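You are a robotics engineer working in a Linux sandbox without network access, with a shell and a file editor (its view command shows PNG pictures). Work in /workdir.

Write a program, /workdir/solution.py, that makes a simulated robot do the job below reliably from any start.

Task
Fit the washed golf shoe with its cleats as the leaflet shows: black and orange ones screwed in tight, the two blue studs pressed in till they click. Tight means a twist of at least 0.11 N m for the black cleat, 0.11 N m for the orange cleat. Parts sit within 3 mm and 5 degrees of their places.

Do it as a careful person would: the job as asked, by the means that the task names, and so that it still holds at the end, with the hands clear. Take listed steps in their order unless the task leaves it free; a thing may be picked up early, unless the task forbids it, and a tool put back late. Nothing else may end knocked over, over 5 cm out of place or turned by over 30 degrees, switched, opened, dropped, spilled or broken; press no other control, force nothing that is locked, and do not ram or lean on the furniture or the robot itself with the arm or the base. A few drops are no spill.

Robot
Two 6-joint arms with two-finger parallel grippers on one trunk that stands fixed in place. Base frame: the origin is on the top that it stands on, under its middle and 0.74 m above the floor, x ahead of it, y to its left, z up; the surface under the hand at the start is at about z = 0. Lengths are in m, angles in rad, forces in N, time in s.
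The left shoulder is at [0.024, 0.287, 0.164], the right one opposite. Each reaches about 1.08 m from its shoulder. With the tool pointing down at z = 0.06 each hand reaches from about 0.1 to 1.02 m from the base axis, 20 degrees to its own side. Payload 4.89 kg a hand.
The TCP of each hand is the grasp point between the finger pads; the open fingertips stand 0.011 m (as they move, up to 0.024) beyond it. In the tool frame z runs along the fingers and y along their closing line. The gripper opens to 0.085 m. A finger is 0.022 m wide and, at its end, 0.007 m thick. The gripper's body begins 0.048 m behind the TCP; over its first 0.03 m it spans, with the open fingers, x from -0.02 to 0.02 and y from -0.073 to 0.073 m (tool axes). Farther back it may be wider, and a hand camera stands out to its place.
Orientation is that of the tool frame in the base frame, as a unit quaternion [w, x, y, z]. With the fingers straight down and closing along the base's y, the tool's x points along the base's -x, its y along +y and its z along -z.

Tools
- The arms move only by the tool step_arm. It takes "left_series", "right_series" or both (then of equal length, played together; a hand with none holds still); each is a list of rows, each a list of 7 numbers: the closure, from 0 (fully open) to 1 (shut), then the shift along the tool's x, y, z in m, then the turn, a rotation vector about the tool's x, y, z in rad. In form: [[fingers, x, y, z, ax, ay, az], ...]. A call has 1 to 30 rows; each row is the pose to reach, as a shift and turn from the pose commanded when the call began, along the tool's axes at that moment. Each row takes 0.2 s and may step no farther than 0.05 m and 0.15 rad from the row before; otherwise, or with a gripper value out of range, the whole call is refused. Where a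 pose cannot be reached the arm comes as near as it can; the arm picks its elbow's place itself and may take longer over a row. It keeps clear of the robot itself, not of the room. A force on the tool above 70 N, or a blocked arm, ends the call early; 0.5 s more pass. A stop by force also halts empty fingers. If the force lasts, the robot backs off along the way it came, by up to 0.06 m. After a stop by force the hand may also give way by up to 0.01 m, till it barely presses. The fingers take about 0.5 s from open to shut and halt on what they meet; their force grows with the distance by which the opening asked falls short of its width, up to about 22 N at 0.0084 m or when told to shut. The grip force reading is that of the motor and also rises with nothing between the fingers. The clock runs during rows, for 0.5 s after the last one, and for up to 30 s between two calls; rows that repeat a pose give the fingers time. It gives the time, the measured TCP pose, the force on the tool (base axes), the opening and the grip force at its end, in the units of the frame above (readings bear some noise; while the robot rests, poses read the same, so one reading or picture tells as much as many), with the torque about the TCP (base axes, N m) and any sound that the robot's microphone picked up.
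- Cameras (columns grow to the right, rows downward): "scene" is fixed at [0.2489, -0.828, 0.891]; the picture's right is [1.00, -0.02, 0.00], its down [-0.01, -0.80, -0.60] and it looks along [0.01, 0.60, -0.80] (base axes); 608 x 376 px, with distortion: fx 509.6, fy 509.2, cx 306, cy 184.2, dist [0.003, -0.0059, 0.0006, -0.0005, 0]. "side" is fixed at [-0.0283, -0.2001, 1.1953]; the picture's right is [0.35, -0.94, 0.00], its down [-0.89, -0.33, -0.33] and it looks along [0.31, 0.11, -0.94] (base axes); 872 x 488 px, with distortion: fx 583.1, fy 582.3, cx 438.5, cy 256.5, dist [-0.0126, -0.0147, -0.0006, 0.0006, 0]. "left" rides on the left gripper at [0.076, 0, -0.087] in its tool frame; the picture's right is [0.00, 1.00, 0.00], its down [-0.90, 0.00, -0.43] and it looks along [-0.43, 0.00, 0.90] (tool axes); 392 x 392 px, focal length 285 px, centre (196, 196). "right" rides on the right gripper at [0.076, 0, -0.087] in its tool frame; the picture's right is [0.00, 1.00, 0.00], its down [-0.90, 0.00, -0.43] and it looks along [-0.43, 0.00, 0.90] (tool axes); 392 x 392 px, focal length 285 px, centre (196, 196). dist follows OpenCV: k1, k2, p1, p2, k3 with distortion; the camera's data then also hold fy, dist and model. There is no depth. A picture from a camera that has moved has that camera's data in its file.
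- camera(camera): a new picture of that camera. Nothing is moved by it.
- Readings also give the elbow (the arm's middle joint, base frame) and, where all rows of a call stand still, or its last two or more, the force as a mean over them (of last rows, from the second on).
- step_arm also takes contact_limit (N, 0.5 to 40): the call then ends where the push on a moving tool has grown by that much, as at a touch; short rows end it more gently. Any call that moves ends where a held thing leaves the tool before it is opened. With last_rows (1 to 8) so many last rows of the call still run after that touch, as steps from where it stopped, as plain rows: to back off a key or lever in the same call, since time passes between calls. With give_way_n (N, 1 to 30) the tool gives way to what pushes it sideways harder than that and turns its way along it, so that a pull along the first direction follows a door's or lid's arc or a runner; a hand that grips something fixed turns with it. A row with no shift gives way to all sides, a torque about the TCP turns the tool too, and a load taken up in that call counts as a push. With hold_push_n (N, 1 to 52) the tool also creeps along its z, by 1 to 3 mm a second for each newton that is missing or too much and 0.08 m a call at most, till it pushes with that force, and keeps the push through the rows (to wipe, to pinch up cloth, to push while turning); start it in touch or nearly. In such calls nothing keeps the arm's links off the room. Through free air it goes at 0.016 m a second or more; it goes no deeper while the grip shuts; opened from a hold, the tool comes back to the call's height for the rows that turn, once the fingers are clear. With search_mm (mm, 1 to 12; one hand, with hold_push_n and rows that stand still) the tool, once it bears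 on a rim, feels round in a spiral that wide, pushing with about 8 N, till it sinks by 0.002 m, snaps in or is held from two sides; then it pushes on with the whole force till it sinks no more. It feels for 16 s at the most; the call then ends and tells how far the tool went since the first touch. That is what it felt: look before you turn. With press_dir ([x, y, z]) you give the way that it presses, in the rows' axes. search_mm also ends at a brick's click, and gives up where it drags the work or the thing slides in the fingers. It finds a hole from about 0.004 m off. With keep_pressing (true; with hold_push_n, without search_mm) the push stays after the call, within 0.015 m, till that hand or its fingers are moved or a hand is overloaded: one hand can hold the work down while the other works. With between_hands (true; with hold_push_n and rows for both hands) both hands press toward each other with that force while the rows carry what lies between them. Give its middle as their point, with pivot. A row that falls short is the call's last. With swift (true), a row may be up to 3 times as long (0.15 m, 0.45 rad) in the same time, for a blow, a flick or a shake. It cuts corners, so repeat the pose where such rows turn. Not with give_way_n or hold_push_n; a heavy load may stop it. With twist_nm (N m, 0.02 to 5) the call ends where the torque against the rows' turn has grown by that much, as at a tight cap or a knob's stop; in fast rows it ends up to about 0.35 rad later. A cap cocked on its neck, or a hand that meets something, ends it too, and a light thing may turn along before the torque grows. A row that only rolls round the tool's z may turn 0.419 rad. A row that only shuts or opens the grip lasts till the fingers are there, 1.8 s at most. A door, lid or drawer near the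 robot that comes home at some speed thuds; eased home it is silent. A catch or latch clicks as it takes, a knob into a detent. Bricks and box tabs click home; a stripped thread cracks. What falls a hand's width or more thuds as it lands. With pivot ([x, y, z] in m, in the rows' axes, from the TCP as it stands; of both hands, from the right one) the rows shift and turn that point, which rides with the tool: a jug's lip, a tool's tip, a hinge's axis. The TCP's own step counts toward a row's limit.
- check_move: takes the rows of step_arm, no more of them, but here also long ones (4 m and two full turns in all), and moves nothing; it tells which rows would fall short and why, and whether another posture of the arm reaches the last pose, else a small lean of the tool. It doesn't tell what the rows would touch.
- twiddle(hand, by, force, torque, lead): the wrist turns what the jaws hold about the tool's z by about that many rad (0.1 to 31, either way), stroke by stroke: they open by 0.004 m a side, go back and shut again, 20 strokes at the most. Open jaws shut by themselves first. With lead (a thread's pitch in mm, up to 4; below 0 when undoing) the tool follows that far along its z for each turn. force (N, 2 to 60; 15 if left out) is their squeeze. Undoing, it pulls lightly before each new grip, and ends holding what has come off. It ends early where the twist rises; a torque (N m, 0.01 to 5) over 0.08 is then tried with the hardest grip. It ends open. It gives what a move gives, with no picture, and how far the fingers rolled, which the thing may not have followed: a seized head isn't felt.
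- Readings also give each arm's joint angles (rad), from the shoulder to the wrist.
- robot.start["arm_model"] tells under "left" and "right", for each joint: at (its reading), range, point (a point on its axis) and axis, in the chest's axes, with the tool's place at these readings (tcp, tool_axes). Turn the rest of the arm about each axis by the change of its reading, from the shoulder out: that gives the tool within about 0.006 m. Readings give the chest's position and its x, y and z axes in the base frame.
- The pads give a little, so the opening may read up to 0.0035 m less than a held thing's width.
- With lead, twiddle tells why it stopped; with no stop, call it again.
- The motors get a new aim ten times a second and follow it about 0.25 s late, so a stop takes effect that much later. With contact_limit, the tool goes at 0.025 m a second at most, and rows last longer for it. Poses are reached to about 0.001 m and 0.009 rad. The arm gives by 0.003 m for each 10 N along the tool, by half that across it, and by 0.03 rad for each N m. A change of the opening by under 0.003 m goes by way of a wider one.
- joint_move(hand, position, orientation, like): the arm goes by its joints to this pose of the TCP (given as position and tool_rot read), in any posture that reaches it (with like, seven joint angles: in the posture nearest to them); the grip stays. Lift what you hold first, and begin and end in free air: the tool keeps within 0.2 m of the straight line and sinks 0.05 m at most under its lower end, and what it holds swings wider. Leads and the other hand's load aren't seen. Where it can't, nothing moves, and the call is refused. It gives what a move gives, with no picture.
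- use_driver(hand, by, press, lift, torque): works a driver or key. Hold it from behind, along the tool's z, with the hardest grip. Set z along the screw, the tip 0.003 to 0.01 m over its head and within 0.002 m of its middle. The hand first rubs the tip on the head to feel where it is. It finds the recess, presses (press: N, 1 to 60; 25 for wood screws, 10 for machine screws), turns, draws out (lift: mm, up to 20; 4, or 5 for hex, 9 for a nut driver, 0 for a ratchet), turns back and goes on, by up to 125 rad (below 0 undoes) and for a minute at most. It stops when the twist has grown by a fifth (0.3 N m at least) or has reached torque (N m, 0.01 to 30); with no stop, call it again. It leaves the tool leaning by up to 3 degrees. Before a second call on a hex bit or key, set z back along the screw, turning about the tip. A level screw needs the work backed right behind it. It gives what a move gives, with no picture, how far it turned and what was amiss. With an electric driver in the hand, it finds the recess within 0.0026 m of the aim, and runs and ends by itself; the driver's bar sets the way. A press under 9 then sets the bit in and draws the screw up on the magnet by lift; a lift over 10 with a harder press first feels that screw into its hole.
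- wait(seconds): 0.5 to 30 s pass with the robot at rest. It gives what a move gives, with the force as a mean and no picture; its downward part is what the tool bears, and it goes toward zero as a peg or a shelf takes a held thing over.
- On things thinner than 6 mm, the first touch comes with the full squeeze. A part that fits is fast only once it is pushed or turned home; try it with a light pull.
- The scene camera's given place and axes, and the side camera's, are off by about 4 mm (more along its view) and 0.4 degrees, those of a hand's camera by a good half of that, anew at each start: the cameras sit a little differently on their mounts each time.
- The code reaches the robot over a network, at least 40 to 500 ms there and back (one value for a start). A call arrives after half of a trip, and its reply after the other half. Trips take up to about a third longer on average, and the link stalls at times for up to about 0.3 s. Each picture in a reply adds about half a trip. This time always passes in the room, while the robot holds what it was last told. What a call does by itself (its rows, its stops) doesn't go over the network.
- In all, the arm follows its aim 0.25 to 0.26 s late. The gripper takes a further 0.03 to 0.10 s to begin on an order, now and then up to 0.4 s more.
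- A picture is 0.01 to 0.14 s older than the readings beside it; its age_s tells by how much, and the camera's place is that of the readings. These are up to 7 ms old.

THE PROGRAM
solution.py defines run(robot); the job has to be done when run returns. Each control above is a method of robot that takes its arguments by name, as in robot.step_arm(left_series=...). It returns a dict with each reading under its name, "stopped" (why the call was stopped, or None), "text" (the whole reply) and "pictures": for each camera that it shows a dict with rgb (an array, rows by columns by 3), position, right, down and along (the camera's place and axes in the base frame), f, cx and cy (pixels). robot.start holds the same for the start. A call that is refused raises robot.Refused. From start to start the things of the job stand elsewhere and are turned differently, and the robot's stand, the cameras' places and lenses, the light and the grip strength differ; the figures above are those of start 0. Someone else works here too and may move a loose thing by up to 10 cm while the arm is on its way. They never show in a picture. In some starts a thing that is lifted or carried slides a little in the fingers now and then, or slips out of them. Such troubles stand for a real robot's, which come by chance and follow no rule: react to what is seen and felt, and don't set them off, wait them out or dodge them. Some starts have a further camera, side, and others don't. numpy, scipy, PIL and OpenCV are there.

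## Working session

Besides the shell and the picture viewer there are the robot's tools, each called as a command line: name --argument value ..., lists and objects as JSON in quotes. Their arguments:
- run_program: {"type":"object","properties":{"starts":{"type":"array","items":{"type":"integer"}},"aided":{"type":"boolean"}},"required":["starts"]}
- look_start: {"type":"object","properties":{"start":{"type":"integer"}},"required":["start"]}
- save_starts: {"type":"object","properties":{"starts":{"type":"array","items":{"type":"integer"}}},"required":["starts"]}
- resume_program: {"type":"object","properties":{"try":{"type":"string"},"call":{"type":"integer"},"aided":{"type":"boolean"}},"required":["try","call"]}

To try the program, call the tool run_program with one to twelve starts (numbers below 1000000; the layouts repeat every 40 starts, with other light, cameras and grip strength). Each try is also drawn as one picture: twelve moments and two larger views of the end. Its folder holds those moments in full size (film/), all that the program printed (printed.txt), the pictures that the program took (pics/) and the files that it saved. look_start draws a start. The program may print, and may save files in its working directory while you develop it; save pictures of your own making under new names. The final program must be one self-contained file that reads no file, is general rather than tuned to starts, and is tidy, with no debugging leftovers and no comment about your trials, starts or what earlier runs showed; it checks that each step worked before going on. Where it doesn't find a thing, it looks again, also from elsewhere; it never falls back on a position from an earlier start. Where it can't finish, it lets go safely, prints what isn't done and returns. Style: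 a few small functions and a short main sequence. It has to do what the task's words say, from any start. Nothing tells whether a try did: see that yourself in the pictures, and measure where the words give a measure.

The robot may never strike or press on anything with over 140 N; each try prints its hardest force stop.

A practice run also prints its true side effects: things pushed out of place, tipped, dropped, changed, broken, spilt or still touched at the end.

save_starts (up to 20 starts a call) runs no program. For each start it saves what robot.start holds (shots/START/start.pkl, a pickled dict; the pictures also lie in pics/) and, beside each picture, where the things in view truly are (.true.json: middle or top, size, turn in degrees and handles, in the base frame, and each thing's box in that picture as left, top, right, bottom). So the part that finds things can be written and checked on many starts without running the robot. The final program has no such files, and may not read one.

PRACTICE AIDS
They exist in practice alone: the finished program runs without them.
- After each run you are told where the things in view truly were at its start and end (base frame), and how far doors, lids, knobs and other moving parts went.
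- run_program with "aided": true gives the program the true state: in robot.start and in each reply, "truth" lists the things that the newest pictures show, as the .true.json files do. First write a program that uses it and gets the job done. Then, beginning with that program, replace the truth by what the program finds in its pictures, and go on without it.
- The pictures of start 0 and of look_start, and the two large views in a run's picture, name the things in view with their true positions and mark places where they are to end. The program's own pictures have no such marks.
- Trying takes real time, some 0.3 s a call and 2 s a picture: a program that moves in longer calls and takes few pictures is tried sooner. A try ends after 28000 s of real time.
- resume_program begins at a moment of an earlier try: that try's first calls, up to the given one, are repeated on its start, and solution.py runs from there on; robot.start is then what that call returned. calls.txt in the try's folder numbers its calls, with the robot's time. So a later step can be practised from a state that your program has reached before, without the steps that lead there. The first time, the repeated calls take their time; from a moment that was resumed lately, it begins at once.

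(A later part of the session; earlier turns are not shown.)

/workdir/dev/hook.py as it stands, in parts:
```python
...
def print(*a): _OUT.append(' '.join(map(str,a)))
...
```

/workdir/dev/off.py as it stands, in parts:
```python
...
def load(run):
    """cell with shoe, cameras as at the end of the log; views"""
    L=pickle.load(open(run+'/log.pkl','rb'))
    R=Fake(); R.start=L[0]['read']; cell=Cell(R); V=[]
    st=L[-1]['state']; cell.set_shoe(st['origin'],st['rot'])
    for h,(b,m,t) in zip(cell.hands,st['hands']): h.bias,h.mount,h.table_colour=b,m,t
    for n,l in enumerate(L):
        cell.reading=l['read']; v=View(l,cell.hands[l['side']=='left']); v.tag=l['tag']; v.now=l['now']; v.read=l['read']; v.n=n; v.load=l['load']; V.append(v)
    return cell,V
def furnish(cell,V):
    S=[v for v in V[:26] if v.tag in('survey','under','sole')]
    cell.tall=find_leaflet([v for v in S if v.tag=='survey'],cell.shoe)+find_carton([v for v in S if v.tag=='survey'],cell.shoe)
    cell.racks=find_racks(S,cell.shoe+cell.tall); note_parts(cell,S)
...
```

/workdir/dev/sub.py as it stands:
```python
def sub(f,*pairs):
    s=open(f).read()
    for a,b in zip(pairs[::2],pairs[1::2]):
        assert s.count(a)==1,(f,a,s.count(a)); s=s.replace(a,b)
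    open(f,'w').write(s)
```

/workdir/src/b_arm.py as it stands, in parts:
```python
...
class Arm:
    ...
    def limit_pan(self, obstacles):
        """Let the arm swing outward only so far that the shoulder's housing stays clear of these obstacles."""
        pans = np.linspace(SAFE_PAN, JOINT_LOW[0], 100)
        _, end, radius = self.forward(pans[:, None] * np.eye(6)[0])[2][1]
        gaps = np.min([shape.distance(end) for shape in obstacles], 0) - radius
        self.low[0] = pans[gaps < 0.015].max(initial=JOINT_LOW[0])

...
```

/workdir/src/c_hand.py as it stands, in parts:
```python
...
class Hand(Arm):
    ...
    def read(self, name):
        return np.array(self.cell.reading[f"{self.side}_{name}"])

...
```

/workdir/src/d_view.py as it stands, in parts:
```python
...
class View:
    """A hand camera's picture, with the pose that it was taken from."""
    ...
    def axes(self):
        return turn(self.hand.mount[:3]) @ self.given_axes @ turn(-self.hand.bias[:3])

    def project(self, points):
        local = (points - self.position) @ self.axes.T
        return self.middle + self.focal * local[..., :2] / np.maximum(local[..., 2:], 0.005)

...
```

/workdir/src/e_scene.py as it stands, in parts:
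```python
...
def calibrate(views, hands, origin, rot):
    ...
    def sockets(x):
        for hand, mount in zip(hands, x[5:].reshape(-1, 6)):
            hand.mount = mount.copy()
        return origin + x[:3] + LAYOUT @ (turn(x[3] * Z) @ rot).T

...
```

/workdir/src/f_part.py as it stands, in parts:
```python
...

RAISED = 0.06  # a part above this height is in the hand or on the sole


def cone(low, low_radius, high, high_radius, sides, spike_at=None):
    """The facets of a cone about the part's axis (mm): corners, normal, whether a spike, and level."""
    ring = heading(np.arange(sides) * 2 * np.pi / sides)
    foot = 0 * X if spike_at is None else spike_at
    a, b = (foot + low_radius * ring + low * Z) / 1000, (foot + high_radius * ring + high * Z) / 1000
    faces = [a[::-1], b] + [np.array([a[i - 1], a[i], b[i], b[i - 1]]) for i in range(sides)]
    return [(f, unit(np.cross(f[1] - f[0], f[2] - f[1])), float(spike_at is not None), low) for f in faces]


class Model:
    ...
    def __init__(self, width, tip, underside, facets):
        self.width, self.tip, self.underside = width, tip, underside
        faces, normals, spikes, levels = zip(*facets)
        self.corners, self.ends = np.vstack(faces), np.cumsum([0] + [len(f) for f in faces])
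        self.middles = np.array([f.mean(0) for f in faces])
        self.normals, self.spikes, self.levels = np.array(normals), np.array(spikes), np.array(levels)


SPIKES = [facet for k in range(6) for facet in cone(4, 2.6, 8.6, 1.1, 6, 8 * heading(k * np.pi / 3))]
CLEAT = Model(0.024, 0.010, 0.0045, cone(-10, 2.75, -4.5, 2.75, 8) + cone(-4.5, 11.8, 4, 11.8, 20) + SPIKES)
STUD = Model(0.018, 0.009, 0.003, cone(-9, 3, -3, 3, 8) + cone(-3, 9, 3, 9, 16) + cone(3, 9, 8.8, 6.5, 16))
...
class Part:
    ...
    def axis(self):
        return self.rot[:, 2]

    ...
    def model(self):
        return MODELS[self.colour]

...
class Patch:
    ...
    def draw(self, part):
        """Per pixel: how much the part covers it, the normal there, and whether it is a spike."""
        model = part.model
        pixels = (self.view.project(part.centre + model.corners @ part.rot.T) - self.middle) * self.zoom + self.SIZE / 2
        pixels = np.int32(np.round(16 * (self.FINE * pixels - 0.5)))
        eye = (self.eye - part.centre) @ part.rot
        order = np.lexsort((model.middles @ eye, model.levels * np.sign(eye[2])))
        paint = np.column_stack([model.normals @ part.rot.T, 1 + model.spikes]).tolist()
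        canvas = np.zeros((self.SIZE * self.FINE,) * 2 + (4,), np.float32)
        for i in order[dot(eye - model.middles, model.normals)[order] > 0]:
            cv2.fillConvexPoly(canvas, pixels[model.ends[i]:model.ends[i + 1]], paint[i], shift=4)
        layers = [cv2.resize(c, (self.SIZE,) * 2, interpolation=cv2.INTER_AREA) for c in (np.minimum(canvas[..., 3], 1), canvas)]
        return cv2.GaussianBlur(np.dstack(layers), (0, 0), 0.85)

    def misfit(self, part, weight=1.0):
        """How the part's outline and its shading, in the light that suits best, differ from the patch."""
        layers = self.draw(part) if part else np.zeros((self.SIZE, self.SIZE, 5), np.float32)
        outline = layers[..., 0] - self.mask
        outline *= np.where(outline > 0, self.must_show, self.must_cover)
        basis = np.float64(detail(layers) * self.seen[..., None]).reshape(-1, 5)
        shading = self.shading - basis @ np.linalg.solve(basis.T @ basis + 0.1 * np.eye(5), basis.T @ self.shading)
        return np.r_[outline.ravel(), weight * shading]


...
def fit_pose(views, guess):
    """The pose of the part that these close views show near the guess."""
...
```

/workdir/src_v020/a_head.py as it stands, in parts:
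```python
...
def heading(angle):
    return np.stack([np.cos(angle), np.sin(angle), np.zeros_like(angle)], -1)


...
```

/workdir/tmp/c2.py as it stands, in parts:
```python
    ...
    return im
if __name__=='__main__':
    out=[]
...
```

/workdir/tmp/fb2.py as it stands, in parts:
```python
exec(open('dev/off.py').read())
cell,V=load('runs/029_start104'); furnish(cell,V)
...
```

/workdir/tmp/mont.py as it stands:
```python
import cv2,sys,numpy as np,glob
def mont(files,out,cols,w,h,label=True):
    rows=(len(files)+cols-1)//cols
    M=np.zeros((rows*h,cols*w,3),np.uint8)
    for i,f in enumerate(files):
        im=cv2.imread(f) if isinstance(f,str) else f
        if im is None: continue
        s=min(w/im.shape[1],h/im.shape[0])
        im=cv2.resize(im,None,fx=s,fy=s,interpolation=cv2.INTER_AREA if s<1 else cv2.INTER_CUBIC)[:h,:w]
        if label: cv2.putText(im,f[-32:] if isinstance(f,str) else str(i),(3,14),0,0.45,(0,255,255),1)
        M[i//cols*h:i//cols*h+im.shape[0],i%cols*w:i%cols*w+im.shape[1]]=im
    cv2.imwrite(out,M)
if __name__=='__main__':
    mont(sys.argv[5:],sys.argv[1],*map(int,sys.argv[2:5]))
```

```bash
cd /workdir; grep -v "settled\|^parts" runs/031_start150/out.txt | cut -c1-190 | head -150
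```

```text
shoe 0.41111872
leaflet 0.8206368 [ 0.5 -0.4  0. ] 3.5
carton 0.90909094 [0.6 0.5 0. ]
calib [-0.2 -1.  -0.2 -0.1  0.   1.   3.4  2.3  0.   0.   0.8 -1.9 -0.2 -2.9  0.9  0.1  0.1] 3678 0.1898994498098341
rack 0.8397023 [0.3 0.2 0. ] 0.0
rack 0.8296708 [ 0.3 -0.3  0. ] 0.0
== black [ 279.4 -102.   157.6] t=118.7
  fit black [ 137.7 -124.5   10.2] tilt 0 score 0.66 22 2 
  close_in right cost 1.0 at [ 137.7 -124.5   32.7] z [   0.   -0. -100.] t=149.7
    shows 24 off 0.3 [ 0.2 -0.2 -0.5] score 0.73
  gripped 23.9 load [-0.1  0.  22.1] [-0.  0. -1.] 25 
  close_in right cost 1.0 at [ 279.4 -102.   190.1] z [   0.    0. -100.] t=168.8
    shows 26 off 0.7 [ 0.7 -0.1 -0. ] score 0.68
   push 0.3
   push 0.4
  feel [-0.3 -0.4  0.4] f [-0.9  0.6 -0.2]
   push -2.2
   push -2.2
  feel [ 0.2 -0.  -2.2] f [0.6 0.2 0.3]
   [83|274.8] twid fingers rolled: 18.483 strokes: 9 stopped: the twist at the wrist rose to the torque asked for
  screwed [ 279.9 -101.7  185.9] 0.0351
  fit black [ 279.9 -101.9  162.7] tilt 1 score 0.65 27 2 
== black [ 335.4 -102.   157.6] t=288.2
  fit black [159.9 128.6  10.5] tilt 1 score 0.64 29 2 
  close_in left cost 1.1 at [160.  128.6  33.1] z [  -0.    0. -100.] t=326.4
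    shows 31 off 0.3 [-0.2 -0.3 -0.2] score 0.74
  gripped 22.8 load [-0.7  0.  23.1] [ 0. -0. -1.] 32 
   [108|347.7] step heard: thud stopped in row 13 (left hand): the held thing left the tool; the commanded pose is now the measured one
   the left arm was held up on its way
Trying again: the black part has slipped out of the fingers.
  fit black [ 321.3 -104.4  181.7] tilt 47 score 0.09 36 2 
  fit black [ 350.7 -155.7   10.6] tilt 1 score 0.66 38 2 
  close_in right cost 5.0 at [ 363.2 -154.2   28.2] z [-76.   -9.2 -64.3] t=425.5
    shows 40 off 0.3 [ 0.3 -0.  -0.4] score 0.62
  gripped 23.4 load [-5.4  0.  21.1] [ 0.8 -0.  -0.6] 41 
  close_in right cost 1.3 at [456.3 -99.   27.7] z [-38.2 -66.2 -64.4] t=442.3
  put down [-0.5 -0.4 -0.3] tilt 0
  fit black [ 383.5 -267.1   10.4] tilt 1 score 0.62 42 2 
  close_in right cost 1.3 at [ 383.5 -267.2   32.9] z [  -0.    0. -100.] t=472.3
    shows 44 off 0.3 [-0.  -0.3  0.2] score 0.67
  gripped 23.6 load [ 0.7  0.  22.6] [ 0. -0. -1.] 45 
  close_in right cost 1.0 at [ 335.4 -102.   190.1] z [   0.    0. -100.] t=493.3
    shows 46 off 0.5 [ 0.   0.4 -0.4] score 0.67
   push 0.5
   push 0.7
  feel [-0.5 -0.2  0.7] f [1.4 0.1 0.6]
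   push -2.5
   push -2.5
  feel [-0.1 -0.2 -2.5] f [-0.1  0.8 -0.3]
   [175|605.7] twid fingers rolled: 18.815 strokes: 10 stopped: the twist at the wrist rose to the torque asked for
  screwed [ 335.8 -102.2  185.4] 0.0351
  fit black [ 335.7 -102.   162.8] tilt 1 score 0.61 47 2 
== black [ 276.8 -152.   156.9] t=618.0
  fit black [418.7 144.6   1.7] tilt 129 score -23.51 49 2 
  fit black [ 449.2 -110.3   10.3] tilt 0 score 0.62 54 2 
  close_in left cost 1.5 at [ 449.2 -110.3   32.8] z [   0.   -0. -100.] t=683.5
    shows 56 off 0.2 [ 0.2 -0.1 -0.2] score 0.68
  gripped 23.5 load [ 0.2  0.  20.6] [ 0. -0. -1.] 57 
   [209|703.9] step stopped in row 7 (left hand): the held thing left the tool; the commanded pose is now the measured one
   the left arm was held up on its way
Trying again: the black part has slipped out of the fingers.
  fit black [436.9 -69.4   9.4] tilt 3 score 0.48 61 2 
  fit black [436.8 -69.4   9.3] tilt 1 score 0.52 61 3 
  close_in right cost 1.5 at [436.8 -69.4  31.8] z [  -0.    0. -100.] t=769.0
    shows 64 off 0.2 [-0.   0.3 -2.2] score 0.71
  gripped 23.4 load [ 0.1  0.  22.6] [ 0.  0. -1.] 65 
  close_in right cost 1.2 at [ 276.8 -152.   189.4] z [   0.    0. -100.] t=790.6
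    shows 66 off 0.4 [0.4 0.6 3.6] score 0.63
   push 0.6
   push 0.6
  feel [0.5 0.2 0.6] f [ 0.7  0.  -0.3]
   push -0.3
   push -0.3
  feel [-0.4 -0.3 -0.3] f [ 0.6 -0.3 -0.3]
   push -0.6
   push -0.6
  feel [ 0.1  0.4 -0.6] f [-0.2 -0.1  0.2]
   push -0.4
   push -0.4
  feel [-0.4 -1.5 -0.4] f [0.3 0.  0. ]
   push -0.8
   push -0.8
  feel [-0.2 -0.1 -0.8] f [-0.1  0.6  0.6]
   push -1.0
   push -1.0
  feel [ 0.5  0.7 -1. ] f [0.1 0.4 0.3]
   push -3.7
   push -3.9
  feel [ 0.8  1.  -3.9] f [0.2 0.9 0.3]
   [299|955.3] twid fingers rolled: 20.944 strokes: 8
  screwed [ 275.6 -151.4  184.4] 0.0351
   [300|1022.4] twid fingers rolled: 18.85 strokes: 7
  screwed [ 276.8 -150.8  183.2] 0.0351
  fit black [ 275.9 -153.   166.1] tilt 179 score 0.43 67 2 
  fit black [ 275.6 -153.   166.1] tilt 179 score 0.46 67 3 
  fit black [ 275.4 -152.9  166.4] tilt 175 score 0.49 70 2 
  fit black [ 275.5 -153.   166.2] tilt 178 score 0.41 70 3 
  fit black [337.7 -98.8 164.3] tilt 60 score 0.32 73 2 
  fit black [345.1 -92.2 155.2] tilt 30 score -0.01 73 3 
  fit black [331.8 -10.7 152.6] tilt 171 score -0.20 76 2 
  fit black [301.8 -34.6 183.4] tilt 43 score 0.21 78 2 
  fit black [298.5 -32.3 188.3] tilt 142 score 0.03 78 3 
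  fit black [294.6 -77.3 160. ] tilt 1 score 0.45 81 2 
  fit black [294.5 -77.2 160.2] tilt 1 score 0.42 81 3 
  close_in right cost 2.8 at [294.6 -77.4 182.7] z [  -0.    0. -100.] t=1164.7
    shows 84 off 0.2 [ 0.2 -0.1 -2.7] score 0.56
  gripped 23.4 load [-0.3  0.  23.4] [ 0.  0. -1.] 85 
  close_in right cost 1.6 at [ 276.8 -152.   189.4] z [   0.    0. -100.] t=1179.2
    shows 86 off 0.6 [0.3 0.8 2.2] score 0.48
   push 13.6
   push 13.6
  feel [ 1.4 -0.2 13.6] f [-0.5  0.1  1.2]
   push 3.8
   push 3.3
  feel [-0.8 -0.3  3.3] f [-0.1 -0.3  0.9]
   push 3.4
   push 3.4
  feel [0.4 0.5 3.4] f [-0.2 -0.9 -0.5]
   push 3.4
   push 3.4
  feel [ 0.6 -0.5  3.4] f [0.4 0.2 0.9]
   push 3.1
   push 3.1
  feel [0.5 0.1 3.1] f [0.  0.8 0.3]
   push 3.5
   push 3.7
  feel [0.7 0.3 3.7] f [-0.4 -0.8  0.5]
   push 3.3
   push 3.3
  feel [-0.2  0.2  3.3] f [-0.4  0.7 -0.1]
   push 1.9
   push -2.4
  feel [-0.2  0.4 -2.4] f [0.6 0.4 0.4]
   [409|1341.6] twid fingers rolled: 21.817 strokes: 8
  screwed [ 280.3 -150.7  202.7] 0.0352
   [410|1409.1] twid fingers rolled: 18.85 strokes: 7
  screwed [ 279.7 -148.2  201.2] 0.0352
  fit black [ 272.1 -154.8  166.5] tilt 39 score 0.41 87 2 
  fit black [ 272.2 -154.7  166.2] tilt 175 score 0.41 87 3 
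  fit black [ 272.3 -155.   167.4] tilt 38 score 0.35 90 2 
  fit black [ 272.6 -154.2  166.3] tilt 7 score 0.32 90 3 
  fit black [ 312.8 -157.6  164.5] tilt 47 score -0.20 93 2 
  fit black [382.4 602.1   2. ] tilt 130 score -65.17 95 2 
  fit black [479.5 626.8  26.8] tilt 142 score -1.35 97 2 
  fit black [370.1 -59.2  28.6] tilt 122 score -0.24 99 2 
  fit black [428.7 610.3   2.1] tilt 129 score -33.87 101 2 
  fit black [388.6 -30.4  34.5] tilt 145 score -0.37 103 2 
  fit black [ 274.1 -153.5  166.8] tilt 169 score 0.29 105 2 
  fit black [ 272.9 -154.7  166.6] tilt 175 score 0.35 105 3 
  close_in right cost 9.4 at [ 288.  -168.2  178. ] z [-73.7  66.5 -12.2] t=1615.1
```

```bash
cd /workdir && grep -v "settled\|^parts\|push" runs/031_start150/out.txt | cut -c1-170 | sed -n '111,215p'; cat tmp/show.py
```

```text
  fit black [ 272.9 -154.7  166.6] tilt 175 score 0.35 105 3 
  close_in right cost 9.4 at [ 288.  -168.2  178. ] z [-73.7  66.5 -12.2] t=1615.1
    shows 108 off 0.7 [  0.2  -3.5 -12.3] score 0.32
  gripped 23.5 load [-8.9  0.  21.5] [-1.   0.   0.2] 109 
   [480|1637.1] step heard: thud, thud, thud
   [481|1639.4] step heard: thud stopped in row 8 (right hand): the held thing left the tool; the commanded pose is now the measured one
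   the right arm was held up on its way
Trying again: the black part has slipped out of the fingers.
  fit black [ 461.4 -173.2   11.6] tilt 92 score 0.56 113 2 
  fit black [ 461.2 -173.1   11.8] tilt 92 score 0.57 113 3 
  close_in right cost 7.7 at [ 462.7 -170.5   35.1] z [  1.9 -10.3 -99.5] t=1686.0
    shows 116 off 0.3 [ 0.1 -0.3 -0.2] score 0.68
  gripped 23.7 load [ 2.5  0.  23.5] [1. 0. 0.] 117 
   [506|1706.6] step stopped in row 10 (right hand): the held thing left the tool; the commanded pose is now the measured one
   the right arm was held up on its way
Trying again: the black part has slipped out of the fingers.
  fit black [ 432.7 -158.9    9.7] tilt 2 score 0.49 121 2 
  fit black [ 432.6 -158.7    9.5] tilt 2 score 0.55 121 3 
  close_in right cost 1.4 at [ 432.6 -158.7   32. ] z [  -0.    0. -100.] t=1758.7
    shows 124 off 0.1 [ 0.1 -0.  -1.7] score 0.71
  gripped 23.5 load [-0.5  0.  22. ] [-0. -0. -1.] 125 
  close_in right cost 1.1 at [ 276.8 -152.   189.4] z [   0.    0. -100.] t=1779.9
    shows 126 off 0.1 [0.1 0.5 2.8] score 0.66
  feel [ 0.6 -0.1  0.3] f [ 0.3 -1.5 -0.1]
  feel [-0.8  0.9 -0.1] f [-0.3  0.4  0.1]
  feel [-0.2 -0.3 -0.1] f [-0.9 -0.7  0.2]
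  feel [ 0.5  0.2 -0.1] f [ 0.6  0.5 -1. ]
  feel [-0.1 -0.8 -0.2] f [0.6 0.4 0.6]
  feel [-0.8 -0.6 -0.2] f [-0.4 -0.2  1.1]
  feel [-1.2 -0.4  0. ] f [ 0.8  0.2 -0.1]
  feel [-0.1  0.1 -0.1] f [ 0.2 -0.4 -0.5]
Trying again: the black part didn't go into its socket.
  close_in right cost 1.2 at [479.6 -80.3  32. ] z [   0.    0. -100.] t=1884.1
  put down [-0.7  0.  -0.2] tilt 0
  fit black [479.2 -79.9   9.4] tilt 2 score 0.46 127 2 
  fit black [479.4 -79.8   9.3] tilt 0 score 0.50 127 3 
  close_in right cost 1.8 at [479.5 -79.7  31.7] z [   0.    0. -100.] t=1930.2
    shows 130 off 0.1 [-0.1 -0.1 -1.6] score 0.68
  gripped 23.6 load [-0.4  0.  22.6] [ 0. -0. -1.] 131 
  close_in right cost 1.1 at [ 276.8 -152.   189.4] z [   0.    0. -100.] t=1949.0
    shows 132 off 0.1 [0.  0.8 4.7] score 0.52
  feel [1.2 0.1 0.1] f [-1.  -0.7  0.5]
  feel [0.  0.2 0.1] f [ 0.1 -0.2 -0.1]
  feel [ 0.4  0.1 -0.1] f [-0.5 -0.8  0.7]
  feel [ 0.3 -0.   0.1] f [0.2 0.5 1. ]
  feel [-0.1  0.7 -0.1] f [-0.2 -0.7  0.8]
  feel [-0.4 -0.3 -0.3] f [-0.4  0.4  0.3]
  feel [ 0.1  0.2 -0.3] f [-0.2  0.3  0.5]
  feel [ 0.3 -0.4 -0.6] f [-0.2  0.4 -0.4]
Trying again: the black part didn't go into its socket.
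  close_in right cost 1.1 at [479.8 -80.2  32.6] z [  -0.6   -0.5 -100. ] t=2043.7
  put down [-0.6  0.6 -3.1] tilt 0
  fit black [480.2 -79.7   9.7] tilt 171 score 0.47 133 2 
  fit black [479.8 -80.    9.2] tilt 172 score 0.49 133 3 
  close_in left cost 11.7 at [476.1 -69.   28.1] z [ 26.8 -72.9 -63. ] t=2106.1
    shows 136 off 0.5 [-0.2  0.9 -1.6] score 0.51
  gripped 23.9 load [ 6.3  0.  20.4] [ 0.8 -0.   0.5] 137 
  close_in left cost 10.0 at [463.7 208.5  23.9] z [-49.3  41.4 -76.5] t=2131.3
  put down [ 0.4 -0.1  1.6] tilt 82
  fit black [451.5 218.8  11.3] tilt 92 score 0.60 138 2 
  fit black [451.6 218.7  11.3] tilt 92 score 0.62 138 3 
  close_in left cost 6.6 at [444.7 224.3  32.4] z [ 47.4 -39.3 -78.8] t=2179.2
    shows 141 off 0.5 [-0.4  0.3  0. ] score 0.69
  gripped 23.2 load [ 6.7  0.  22.4] [ 0.8  0.  -0.6] 142 
  close_in left cost 7.6 at [466.3 214.1  25.8] z [-49.1  17.9 -85.3] t=2201.7
  put down [0.5 1.  0.5] tilt 23
  fit black [448.5 221.8   9.8] tilt 30 score 0.57 143 2 
  fit black [448.6 221.8   9.9] tilt 30 score 0.62 143 3 
  close_in right cost 6.4 at [448.8 221.7  33.4] z [  4.5  -1.6 -99.9] t=2264.0
    shows 146 off 0.4 [ 0.3 -0.  -1.8] score 0.68
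  gripped 23.2 load [-1.8  0.  23.3] [-0.5 -0.  -0.9] 147 
  close_in right cost 1.8 at [477.9 -92.   30. ] z [  7.9  44.8 -89.1] t=2281.2
  put down [ 1.  -0.2  0.1] tilt 0
  fit black [481.2 -80.4  10.3] tilt 1 score 0.58 148 2 
  close_in right cost 3.8 at [481.1 -80.5  32.8] z [   0.    0. -100.] t=2310.6
    shows 150 off 0.2 [-0.2  0.1 -0. ] score 0.70
  gripped 23.3 load [-0.2  0.  23.5] [-0. -0. -1.] 151 
  close_in right cost 1.1 at [ 276.8 -152.   189.4] z [   0.    0. -100.] t=2326.2
    shows 152 off 0.7 [0.3 0.8 0.7] score 0.62
  feel [-0.4  0.8  0.3] f [-0.5  1.   0.4]
  feel [-0.  -0.3 -2.2] f [-0.7  0.6  0.2]
   [769|2416.0] twid fingers rolled: 17.994 strokes: 8 stopped: the twist at the wrist rose to the torque asked for
  screwed [ 276.7 -151.6  184.8] 0.0349
  fit black [ 277.  -152.   161.9] tilt 1 score 0.59 153 2 
== black [ 332.8 -152.   156.9] t=2429.3
  fit black [309.7  71.9   6.4] tilt 138 score 0.17 155 2 
  fit black [312.4  71.    6. ] tilt 131 score 0.13 155 3 
  fit black [308.  -60.6   4.8] tilt 139 score 0.18 158 2 
  fit black [308.2 -61.3   3.3] tilt 161 score 0.16 158 3 
  fit black [273.  -38.7   6.8] tilt 0 score 0.22 161 2 
  fit black [272.6 -39.    6.8] tilt 180 score 0.20 161 3 
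  fit black [271.6   5.3   5.7] tilt 131 score 0.28 164 2 
  fit black [273.3   4.4   7.3] tilt 172 score 0.19 164 3 
  fit black [276.2  45.7   6. ] tilt 122 score 0.13 167 2 
  fit black [279.3  48.8  10.5] tilt 121 score 0.09 167 3 
  fit black [348.2 -38.6  17.5] tilt 136 score 0.11 170 2 
  fit black [343.7 -37.4  16.5] tilt 5 score 0.10 170 3 
  fit black [357.6   5.2  28.3] tilt 149 score 0.16 173 2 
  fit black [350.2   5.3  23.8] tilt 173 score 0.15 173 3 
  fit black [336.8  47.7  11.3] tilt 13 score 0.10 176 2 
  fit black [337.8  47.5  11.2] tilt 19 score 0.09 176 3 
leaflet 0.8073352 [ 0.5 -0.4  0. ] 3.5
carton 0.83831084 [0.6 0.6 0. ]
rack 0.8800626 [0.3 0.2 0. ] 0.0
rack 0.8193143 [ 0.3 -0.3  0. ] 0.0
import sys,pickle,numpy as np; sys.path.insert(0,'tmp')
from mont import mont
L=pickle.load(open(sys.argv[1]+'/log.pkl','rb'))
pat=sys.argv[2].split(',')
S=[l for l in L if l['tag'].split(' ')[0] in pat]
mont([l['rgb'][...,::-1].copy() for l in S],'tmp/m.png',int(sys.argv[3]),int(sys.argv[4]),int(sys.argv[4]))
```

```bash
cd /workdir && cat > tmp/crop.py <<'E'
exec(open('dev/off.py').read())
def crops(V,items,half=.022,S=190):
    rows=[]
    for ns,c in items:
        row=[]
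        for n in ns:
            v=V[n]; c0=np.array(c)/1000 if c is not None else None
            u=v.project(c0); d=(c0-v.position)@v.axes[2]; k=S/2/(half*v.focal/d)
            im=cv2.warpAffine(v.image,np.array([[k,0,S/2-k*u[0]],[0,k,S/2-k*u[1]]]),(S,S),flags=cv2.INTER_CUBIC)
            im=np.uint8(255*np.clip(im/255,0,1)**.55)[...,::-1].copy(); cv2.putText(im,f'{n} d{d*1000:.0f}',(3,12),0,.4,(0,255,255)); row.append(im)
        rows.append(row)
    W=max(map(len,rows))
    return np.vstack([np.hstack(r+[np.zeros((S,S,3),np.uint8)]*(W-len(r))) for r in rows])
if __name__=='__main__':
    cell,V=load('runs/031_start150')
    cv2.imwrite('tmp/m.png',crops(V,[((61,62,63,64,65),(436.8,-69.4,9.3)),((121,122,123,124,125),(432.6,-158.7,9.5)),((127,128,129,130,131),(479.4,-79.8,9.3)),((54,55,56,57),(449.2,-110.3,10.3)),((67,68,69,105,106),(275.6,-153,166))]))
E
python tmp/crop.py
```

```text
(no output)
```

View /workdir/tmp/m.png

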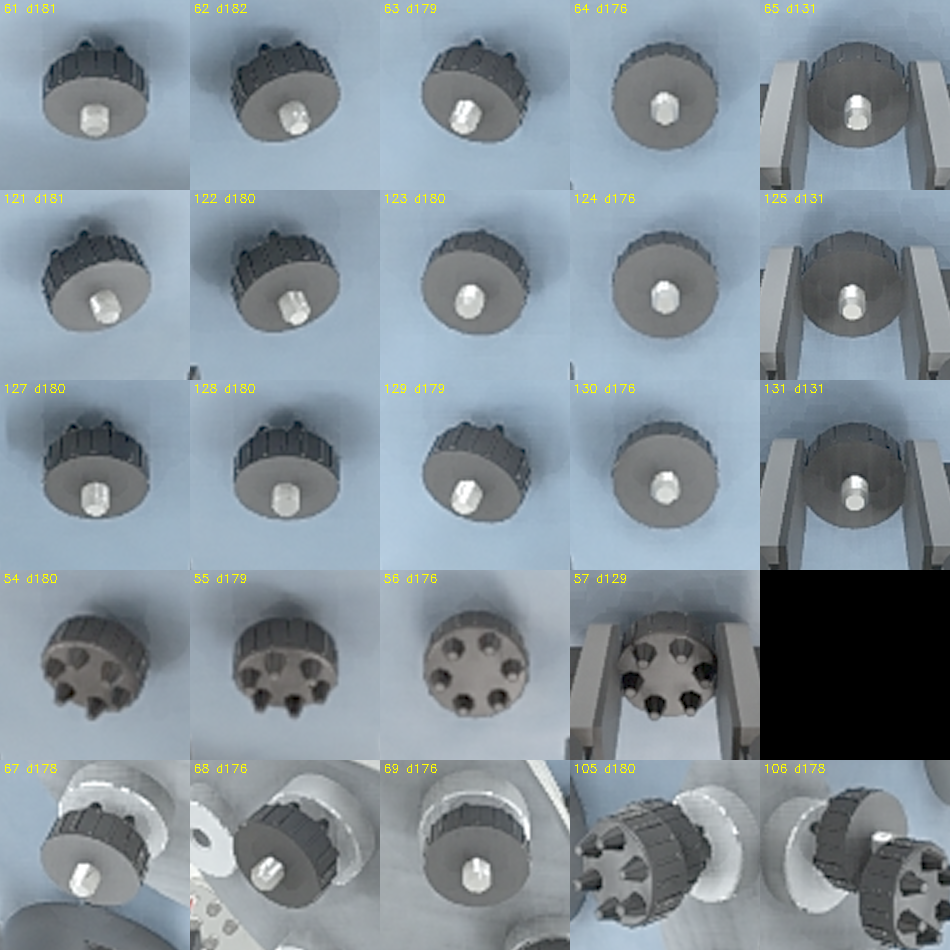

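```bash
cd /workdir && cp src/f_part.py tmp/f_part_old.py && python - <<'E'
exec(open('dev/sub.py').read())
sub('src/f_part.py',
'''def cone(low, low_radius, high, high_radius, sides, spike_at=None):
    """The facets of a cone about the part's axis (mm): corners, normal, whether a spike, and level."""
    ring = heading(np.arange(sides) * 2 * np.pi / sides)
    foot = 0 * X if spike_at is None else spike_at
''','''def cone(low, low_radius, high, high_radius, sides, kind=BODY, foot=0 * X):
    """The facets of a cone along the part's axis (mm): corners, normal, kind and level."""
    ring = heading(np.arange(sides) * 2 * np.pi / sides)
''','float(spike_at is not None), low)','kind, low)',
'on the sole\n','on the sole\nBODY, SPIKE, METAL = 1, 2, 3\n',
'faces, normals, spikes, levels = zip','faces, normals, kinds, levels = zip',
'self.normals, self.spikes, self.levels = np.array(normals), np.array(spikes), np.array(levels)','self.normals, self.kinds, self.levels = np.array(normals), np.array(kinds), np.array(levels)',
'1.1, 6, 8 * heading','1.1, 6, SPIKE, 8 * heading','cone(-10, 2.75, -4.5, 2.75, 8)','cone(-10, 2.75, -4.5, 2.75, 8, METAL)',
'"""Per pixel: how much the part covers it, the normal there, and whether it is a spike."""','"""Per pixel: how much of it is body, spike and metal, and the normal there."""',
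'1 + model.spikes]','model.kinds]',
'''        layers = [cv2.resize(c, (self.SIZE,) * 2, interpolation=cv2.INTER_AREA) for c in (np.minimum(canvas[..., 3], 1), canvas)]
''','''        kinds = np.float32(canvas[..., 3:] == np.float32([BODY, SPIKE, METAL]))
        layers = [cv2.resize(layer, (self.SIZE,) * 2, interpolation=cv2.INTER_AREA) for layer in (kinds, canvas[..., :3])]
''',
'''(self.SIZE, self.SIZE, 5), np.float32)
        outline = layers[..., 0] - self.mask
        outline *= np.where(outline > 0, self.must_show, self.must_cover)
''','''(self.SIZE, self.SIZE, 6), np.float32)
        outline = layers[..., 0] + layers[..., 1] - self.mask
        outline += np.clip(-outline, 0, layers[..., 2])  # metal may take on any hue
        outline *= np.where(outline > 0, self.must_show, self.must_cover)
''','reshape(-1, 5)','reshape(-1, 6)','np.eye(5)','np.eye(6)')
E
cat > tmp/ev.py <<'E'
exec(open('dev/off.py').read())
import io,contextlib,re
from itertools import groupby
np.set_printoptions(precision=1)
for run in sys.argv[1:]:
    with contextlib.redirect_stdout(io.StringIO()):
        cell,V=load('runs/'+run); furnish(cell,V)
    for l in open(f'runs/{run}/out.txt'):
        m=re.match(r'  fit (\w+) \[(.*)\] tilt (\d+) score (\S+) (\d+) (\d)',l)
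        if not m or float(m[4])<.2: continue
        n,k=int(m[5]),int(m[6]); w=V[n].tag.split(); t0=time.time()
        p=fit_pose(V[n:n+k],Part(w[1],np.array(list(map(float,w[2:])))))
        old=np.array(list(map(float,m[2].split())))
        print(run[-3:],n,k,w[1][:3],'old',old,m[3],m[4],'new',p.centre*1000-old,'%.0f %.2f'%(np.degrees(np.arccos(p.axis[2])),p.score),'%.1fs'%(time.time()-t0),flush=True)
E
export OMP_NUM_THREADS=1; (timeout 560 python tmp/ev.py 029_start104 > tmp/o1.txt 2>&1 &) ; timeout 560 python tmp/ev.py 031_start150 > tmp/o2.txt 2>&1; cat tmp/o2.txt | head -90
```

```text
(no output)
```

```bash
cd /workdir && ls -la runs/031_start150/log.pkl runs/029_start104/log.pkl; head -70 tmp/o1.txt; free -m; pgrep -af ev.py
```

```text
-rw-r--r-- 1 agent agent 134138071 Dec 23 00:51 runs/029_start104/log.pkl
-rw-r--r-- 1 agent agent 245583746 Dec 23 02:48 runs/031_start150/log.pkl
               total        used        free      shared  buff/cache   available
Mem:            3984         279        3804          13          50        3705
Swap:              0           0           0
```

```bash
cd /workdir && python - <<'E'
s=open('dev/off.py').read()
a=s.index('    for n,l in enumerate(L):'); b=s.index('def furnish')
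s=s[:a]+'''    class Lazy:
        def __len__(self): return len(L)
        def __getitem__(self,n):
            if isinstance(n,slice): return [self[i] for i in range(len(L))[n]]
            l=L[n]; cell.reading=l['read']; v=View(l,cell.hands[l['side']=='left']); v.tag=l['tag']; v.now=l['now']; v.read=l['read']; v.n=n; v.load=l['load']; return v
    return cell,Lazy()
'''+s[b:]
open('dev/off.py','w').write(s)
E
export OMP_NUM_THREADS=1; (timeout 400 python tmp/ev.py 029_start104 > tmp/o1.txt 2>&1 &) ; timeout 400 python tmp/ev.py 031_start150 > tmp/o2.txt 2>&1; cat tmp/o2.txt | head -70 | cut -c5-
```

```text
22 2 bla old [ 137.7 -124.5   10.2] 0 0.66 new [-0.1 -0.   0.1] 0 0.66 4.5s
27 2 bla old [ 279.9 -101.9  162.7] 1 0.65 new [-0.  0.  0.] 1 0.65 4.6s
29 2 bla old [159.9 128.6  10.5] 1 0.64 new [-0.1  0.   0. ] 1 0.64 4.5s
38 2 bla old [ 350.7 -155.7   10.6] 1 0.66 new [-0.   0.   0.1] 1 0.66 3.5s
42 2 bla old [ 383.5 -267.1   10.4] 1 0.62 new [-0.  0.  0.] 1 0.62 5.2s
47 2 bla old [ 335.7 -102.   162.8] 1 0.61 new [-0.1 -0.1  0. ] 1 0.61 4.6s
54 2 bla old [ 449.2 -110.3   10.3] 0 0.62 new [ 0. -0.  0.] 0 0.62 4.8s
61 2 bla old [436.9 -69.4   9.4] 3 0.48 new [-0.1  0.1 -0.6] 179 0.57 5.1s
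61 3 bla old [436.8 -69.4   9.3] 1 0.52 new [-0.  -0.  -0.4] 179 0.62 5.2s
67 2 bla old [ 275.9 -153.   166.1] 179 0.43 new [-0.2 -0.1 -0.2] 179 0.53 3.6s
67 3 bla old [ 275.6 -153.   166.1] 179 0.46 new [-0.1  0.  -0.1] 179 0.56 4.7s
70 2 bla old [ 275.4 -152.9  166.4] 175 0.49 new [-0.   0.  -0.3] 179 0.61 3.0s
70 3 bla old [ 275.5 -153.   166.2] 178 0.41 new [-0.  -0.  -0.1] 179 0.54 5.1s
73 2 bla old [337.7 -98.8 164.3] 60 0.32 new [ 1.2  5.2 -1.9] 40 0.18 3.8s
78 2 bla old [301.8 -34.6 183.4] 43 0.21 new [-0.5  1.3 -1.7] 34 0.18 3.1s
81 2 bla old [294.6 -77.3 160. ] 1 0.45 new [0.  0.  0.1] 1 0.45 3.8s
81 3 bla old [294.5 -77.2 160.2] 1 0.42 new [ 0.1 -0.1 -0. ] 1 0.42 6.6s
87 2 bla old [ 272.1 -154.8  166.5] 39 0.41 new [ 0.2 -0.3 -0.7] 175 0.42 3.4s
87 3 bla old [ 272.2 -154.7  166.2] 175 0.41 new [-0.2 -0.  -0.1] 176 0.42 6.5s
90 2 bla old [ 272.3 -155.   167.4] 38 0.35 new [-0.3  0.2 -0.7] 169 0.37 4.2s
90 3 bla old [ 272.6 -154.2  166.3] 7 0.32 new [ 0.  -0.2 -0.4] 176 0.34 4.6s
105 2 bla old [ 274.1 -153.5  166.8] 169 0.29 new [4.4 5.  7. ] 40 0.28 3.0s
105 3 bla old [ 272.9 -154.7  166.6] 175 0.35 new [-0.3  0.  -0.4] 178 0.39 4.6s
113 2 bla old [ 461.4 -173.2   11.6] 92 0.56 new [0.  0.  0.1] 92 0.60 3.0s
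113 3 bla old [ 461.2 -173.1   11.8] 92 0.57 new [0.1 0.1 0.1] 92 0.60 4.7s
121 2 bla old [ 432.7 -158.9    9.7] 2 0.49 new [-0.1  0.  -0.7] 180 0.58 3.7s
121 3 bla old [ 432.6 -158.7    9.5] 2 0.55 new [ 0.  -0.  -0.6] 179 0.63 4.8s
127 2 bla old [479.2 -79.9   9.4] 2 0.46 new [ 0.  -0.1 -0.6] 179 0.55 2.9s
127 3 bla old [479.4 -79.8   9.3] 0 0.50 new [-0.   0.  -0.5] 180 0.60 4.5s
133 2 bla old [480.2 -79.7   9.7] 171 0.47 new [-0.5 -0.4 -0.7] 180 0.54 3.1s
133 3 bla old [479.8 -80.    9.2] 172 0.49 new [-0.1  0.2 -0.4] 179 0.58 4.5s
138 2 bla old [451.5 218.8  11.3] 92 0.60 new [-0.  0.  0.] 92 0.66 2.9s
138 3 bla old [451.6 218.7  11.3] 92 0.62 new [-0.1 -0.   0.1] 92 0.66 6.0s
143 2 bla old [448.5 221.8   9.8] 30 0.57 new [-0.  -0.   0.2] 31 0.62 4.0s
143 3 bla old [448.6 221.8   9.9] 30 0.62 new [-0.  -0.   0.1] 31 0.65 5.3s
148 2 bla old [481.2 -80.4  10.3] 1 0.58 new [-0.   0.1  0.1] 2 0.58 3.4s
153 2 bla old [ 277.  -152.   161.9] 1 0.59 new [-0. -0. -0.] 1 0.59 4.3s
161 2 bla old [273.  -38.7   6.8] 0 0.22 new [-0.4  0.2 -0.2] 177 0.23 4.9s
161 3 bla old [272.6 -39.    6.8] 180 0.20 new [-0.3  0.2  0.3] 180 0.21 5.9s
164 2 bla old [271.6   5.3   5.7] 131 0.28 new [ 1.7 -2.   0.5] 45 0.20 3.5s
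201 2 bla old [589.  451.5  13.2] 48 0.29 new [-0.4 -0.2 -0.1] 131 0.29 4.4s
201 3 bla old [594.1 448.8  18.6] 20 0.31 new [-0.6  0.2  0.4] 19 0.31 6.0s
205 2 bla old [593.6 448.1  13.3] 17 0.28 new [ 0.2 -0.  -2.3] 18 0.29 3.5s
205 3 bla old [602.9 448.2  21.5] 34 0.28 new [-11.6   2.8   4.8] 142 0.26 5.2s
209 2 bla old [639.2 439.3  21.8] 36 0.34 new [1.5 0.2 1.7] 138 0.35 3.4s
209 3 bla old [631.2 438.7  30.5] 138 0.34 new [-1.3  1.6 -3. ] 133 0.34 5.3s
213 2 bla old [629.9 449.8  44.1] 140 0.33 new [ 1.9 -0.1 -3.4] 137 0.34 3.4s
213 3 bla old [630.8 447.9  43.2] 119 0.33 new [ 0.1  0.4 -1.1] 120 0.33 5.4s
219 2 bla old [601.6 445.   46.9] 136 0.32 new [ 8.1  0.2 -7.2] 118 0.32 4.5s
219 3 bla old [600.9 452.5  38.8] 31 0.30 new [-3.6  2.8 -0.8] 29 0.29 7.2s
223 2 bla old [601.9 460.   55. ] 38 0.31 new [0.2 2.  1.3] 40 0.32 3.0s
223 3 bla old [600.7 462.1  56.6] 143 0.32 new [-5.  -2.7 -2. ] 35 0.33 5.5s
231 2 bla old [639.9 455.6  16.1] 41 0.35 new [ 0.1  0.4 -1.7] 150 0.36 3.9s
231 3 bla old [647.6 460.1  26.8] 45 0.31 new [ 0.4  1.4 -0.7] 135 0.31 4.6s
242 2 bla old [271.4 -37.9   6.4] 133 0.30 new [ 2.  -0.6 -0.4] 178 0.24 3.4s
242 3 bla old [270.6 -37.4   7.2] 131 0.27 new [ 1.  -0.7 -1.2] 131 0.29 4.6s
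246 2 bla old [271.5 -37.8   5.6] 129 0.26 new [-0.3 -0.2  0.5] 130 0.26 3.0s
246 3 bla old [271.2 -37.7   5.7] 127 0.26 new [-0.1  0.   0. ] 127 0.27 4.5s
250 2 bla old [272.4 -37.6   4.7] 128 0.26 new [-0.3  0.2  0.5] 129 0.26 3.0s
250 3 bla old [271.8 -37.4   5.1] 127 0.26 new [ 0.6  0.1 -0.5] 128 0.25 4.5s
254 2 bla old [272.3 -37.6   4.2] 123 0.25 new [ 0.7  1.1 -0.5] 125 0.23 3.3s
254 3 bla old [272.9 -37.2   3.6] 125 0.26 new [-1.   0.6  1.3] 124 0.26 7.3s
257 2 bla old [272.2 -37.9   5.2] 130 0.26 new [ 1.3  0.8 -1.3] 130 0.25 5.3s
257 3 bla old [272.2 -37.6   5. ] 128 0.26 new [-0.1  0.9 -0. ] 128 0.24 6.8s
261 2 bla old [271.1 -37.2   6.1] 131 0.23 new [ 1.4 -0.6 -1. ] 133 0.23 6.3s
261 3 bla old [271.5 -36.    5. ] 127 0.23 new [-0.5 -0.4  0.4] 127 0.23 4.8s
274 2 bla old [271.8   4.4   5.4] 131 0.30 new [-0.8 -0.2  1. ] 131 0.30 3.1s
274 3 bla old [269.2   4.3   8.2] 132 0.27 new [-0.  -0.6  0.2] 132 0.27 5.2s
278 2 bla old [272.4  18.2   5. ] 131 0.29 new [ -0.7 -13.3   0.7] 132 0.26 3.0s
278 3 bla old [272.2  20.2   4.9] 128 0.28 new [-0.3 -2.7  0.4] 128 0.28 6.7s
```

```bash
cd /workdir; ls; wc -l src/*; cat dev/build.sh dev/final.sh
```

```text
__pycache__
dev
pics
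runs
shots
solution.py
src
src_v019
src_v020
start0
tmp
   43 src/a_head.py
  163 src/b_arm.py
  148 src/c_hand.py
   90 src/d_view.py
  120 src/e_scene.py
  201 src/f_part.py
  193 src/g_cell.py
  160 src/h_grip.py
  172 src/i_job.py
 1290 total
#!/bin/bash
cd /workdir; cat src/*.py dev/hook.py "$@" > solution.py; python -m py_compile solution.py; date
#!/bin/bash
cd /workdir; cat src/*.py | grep -v '#DEV$' > solution.py; python -m py_compile solution.py; date
```

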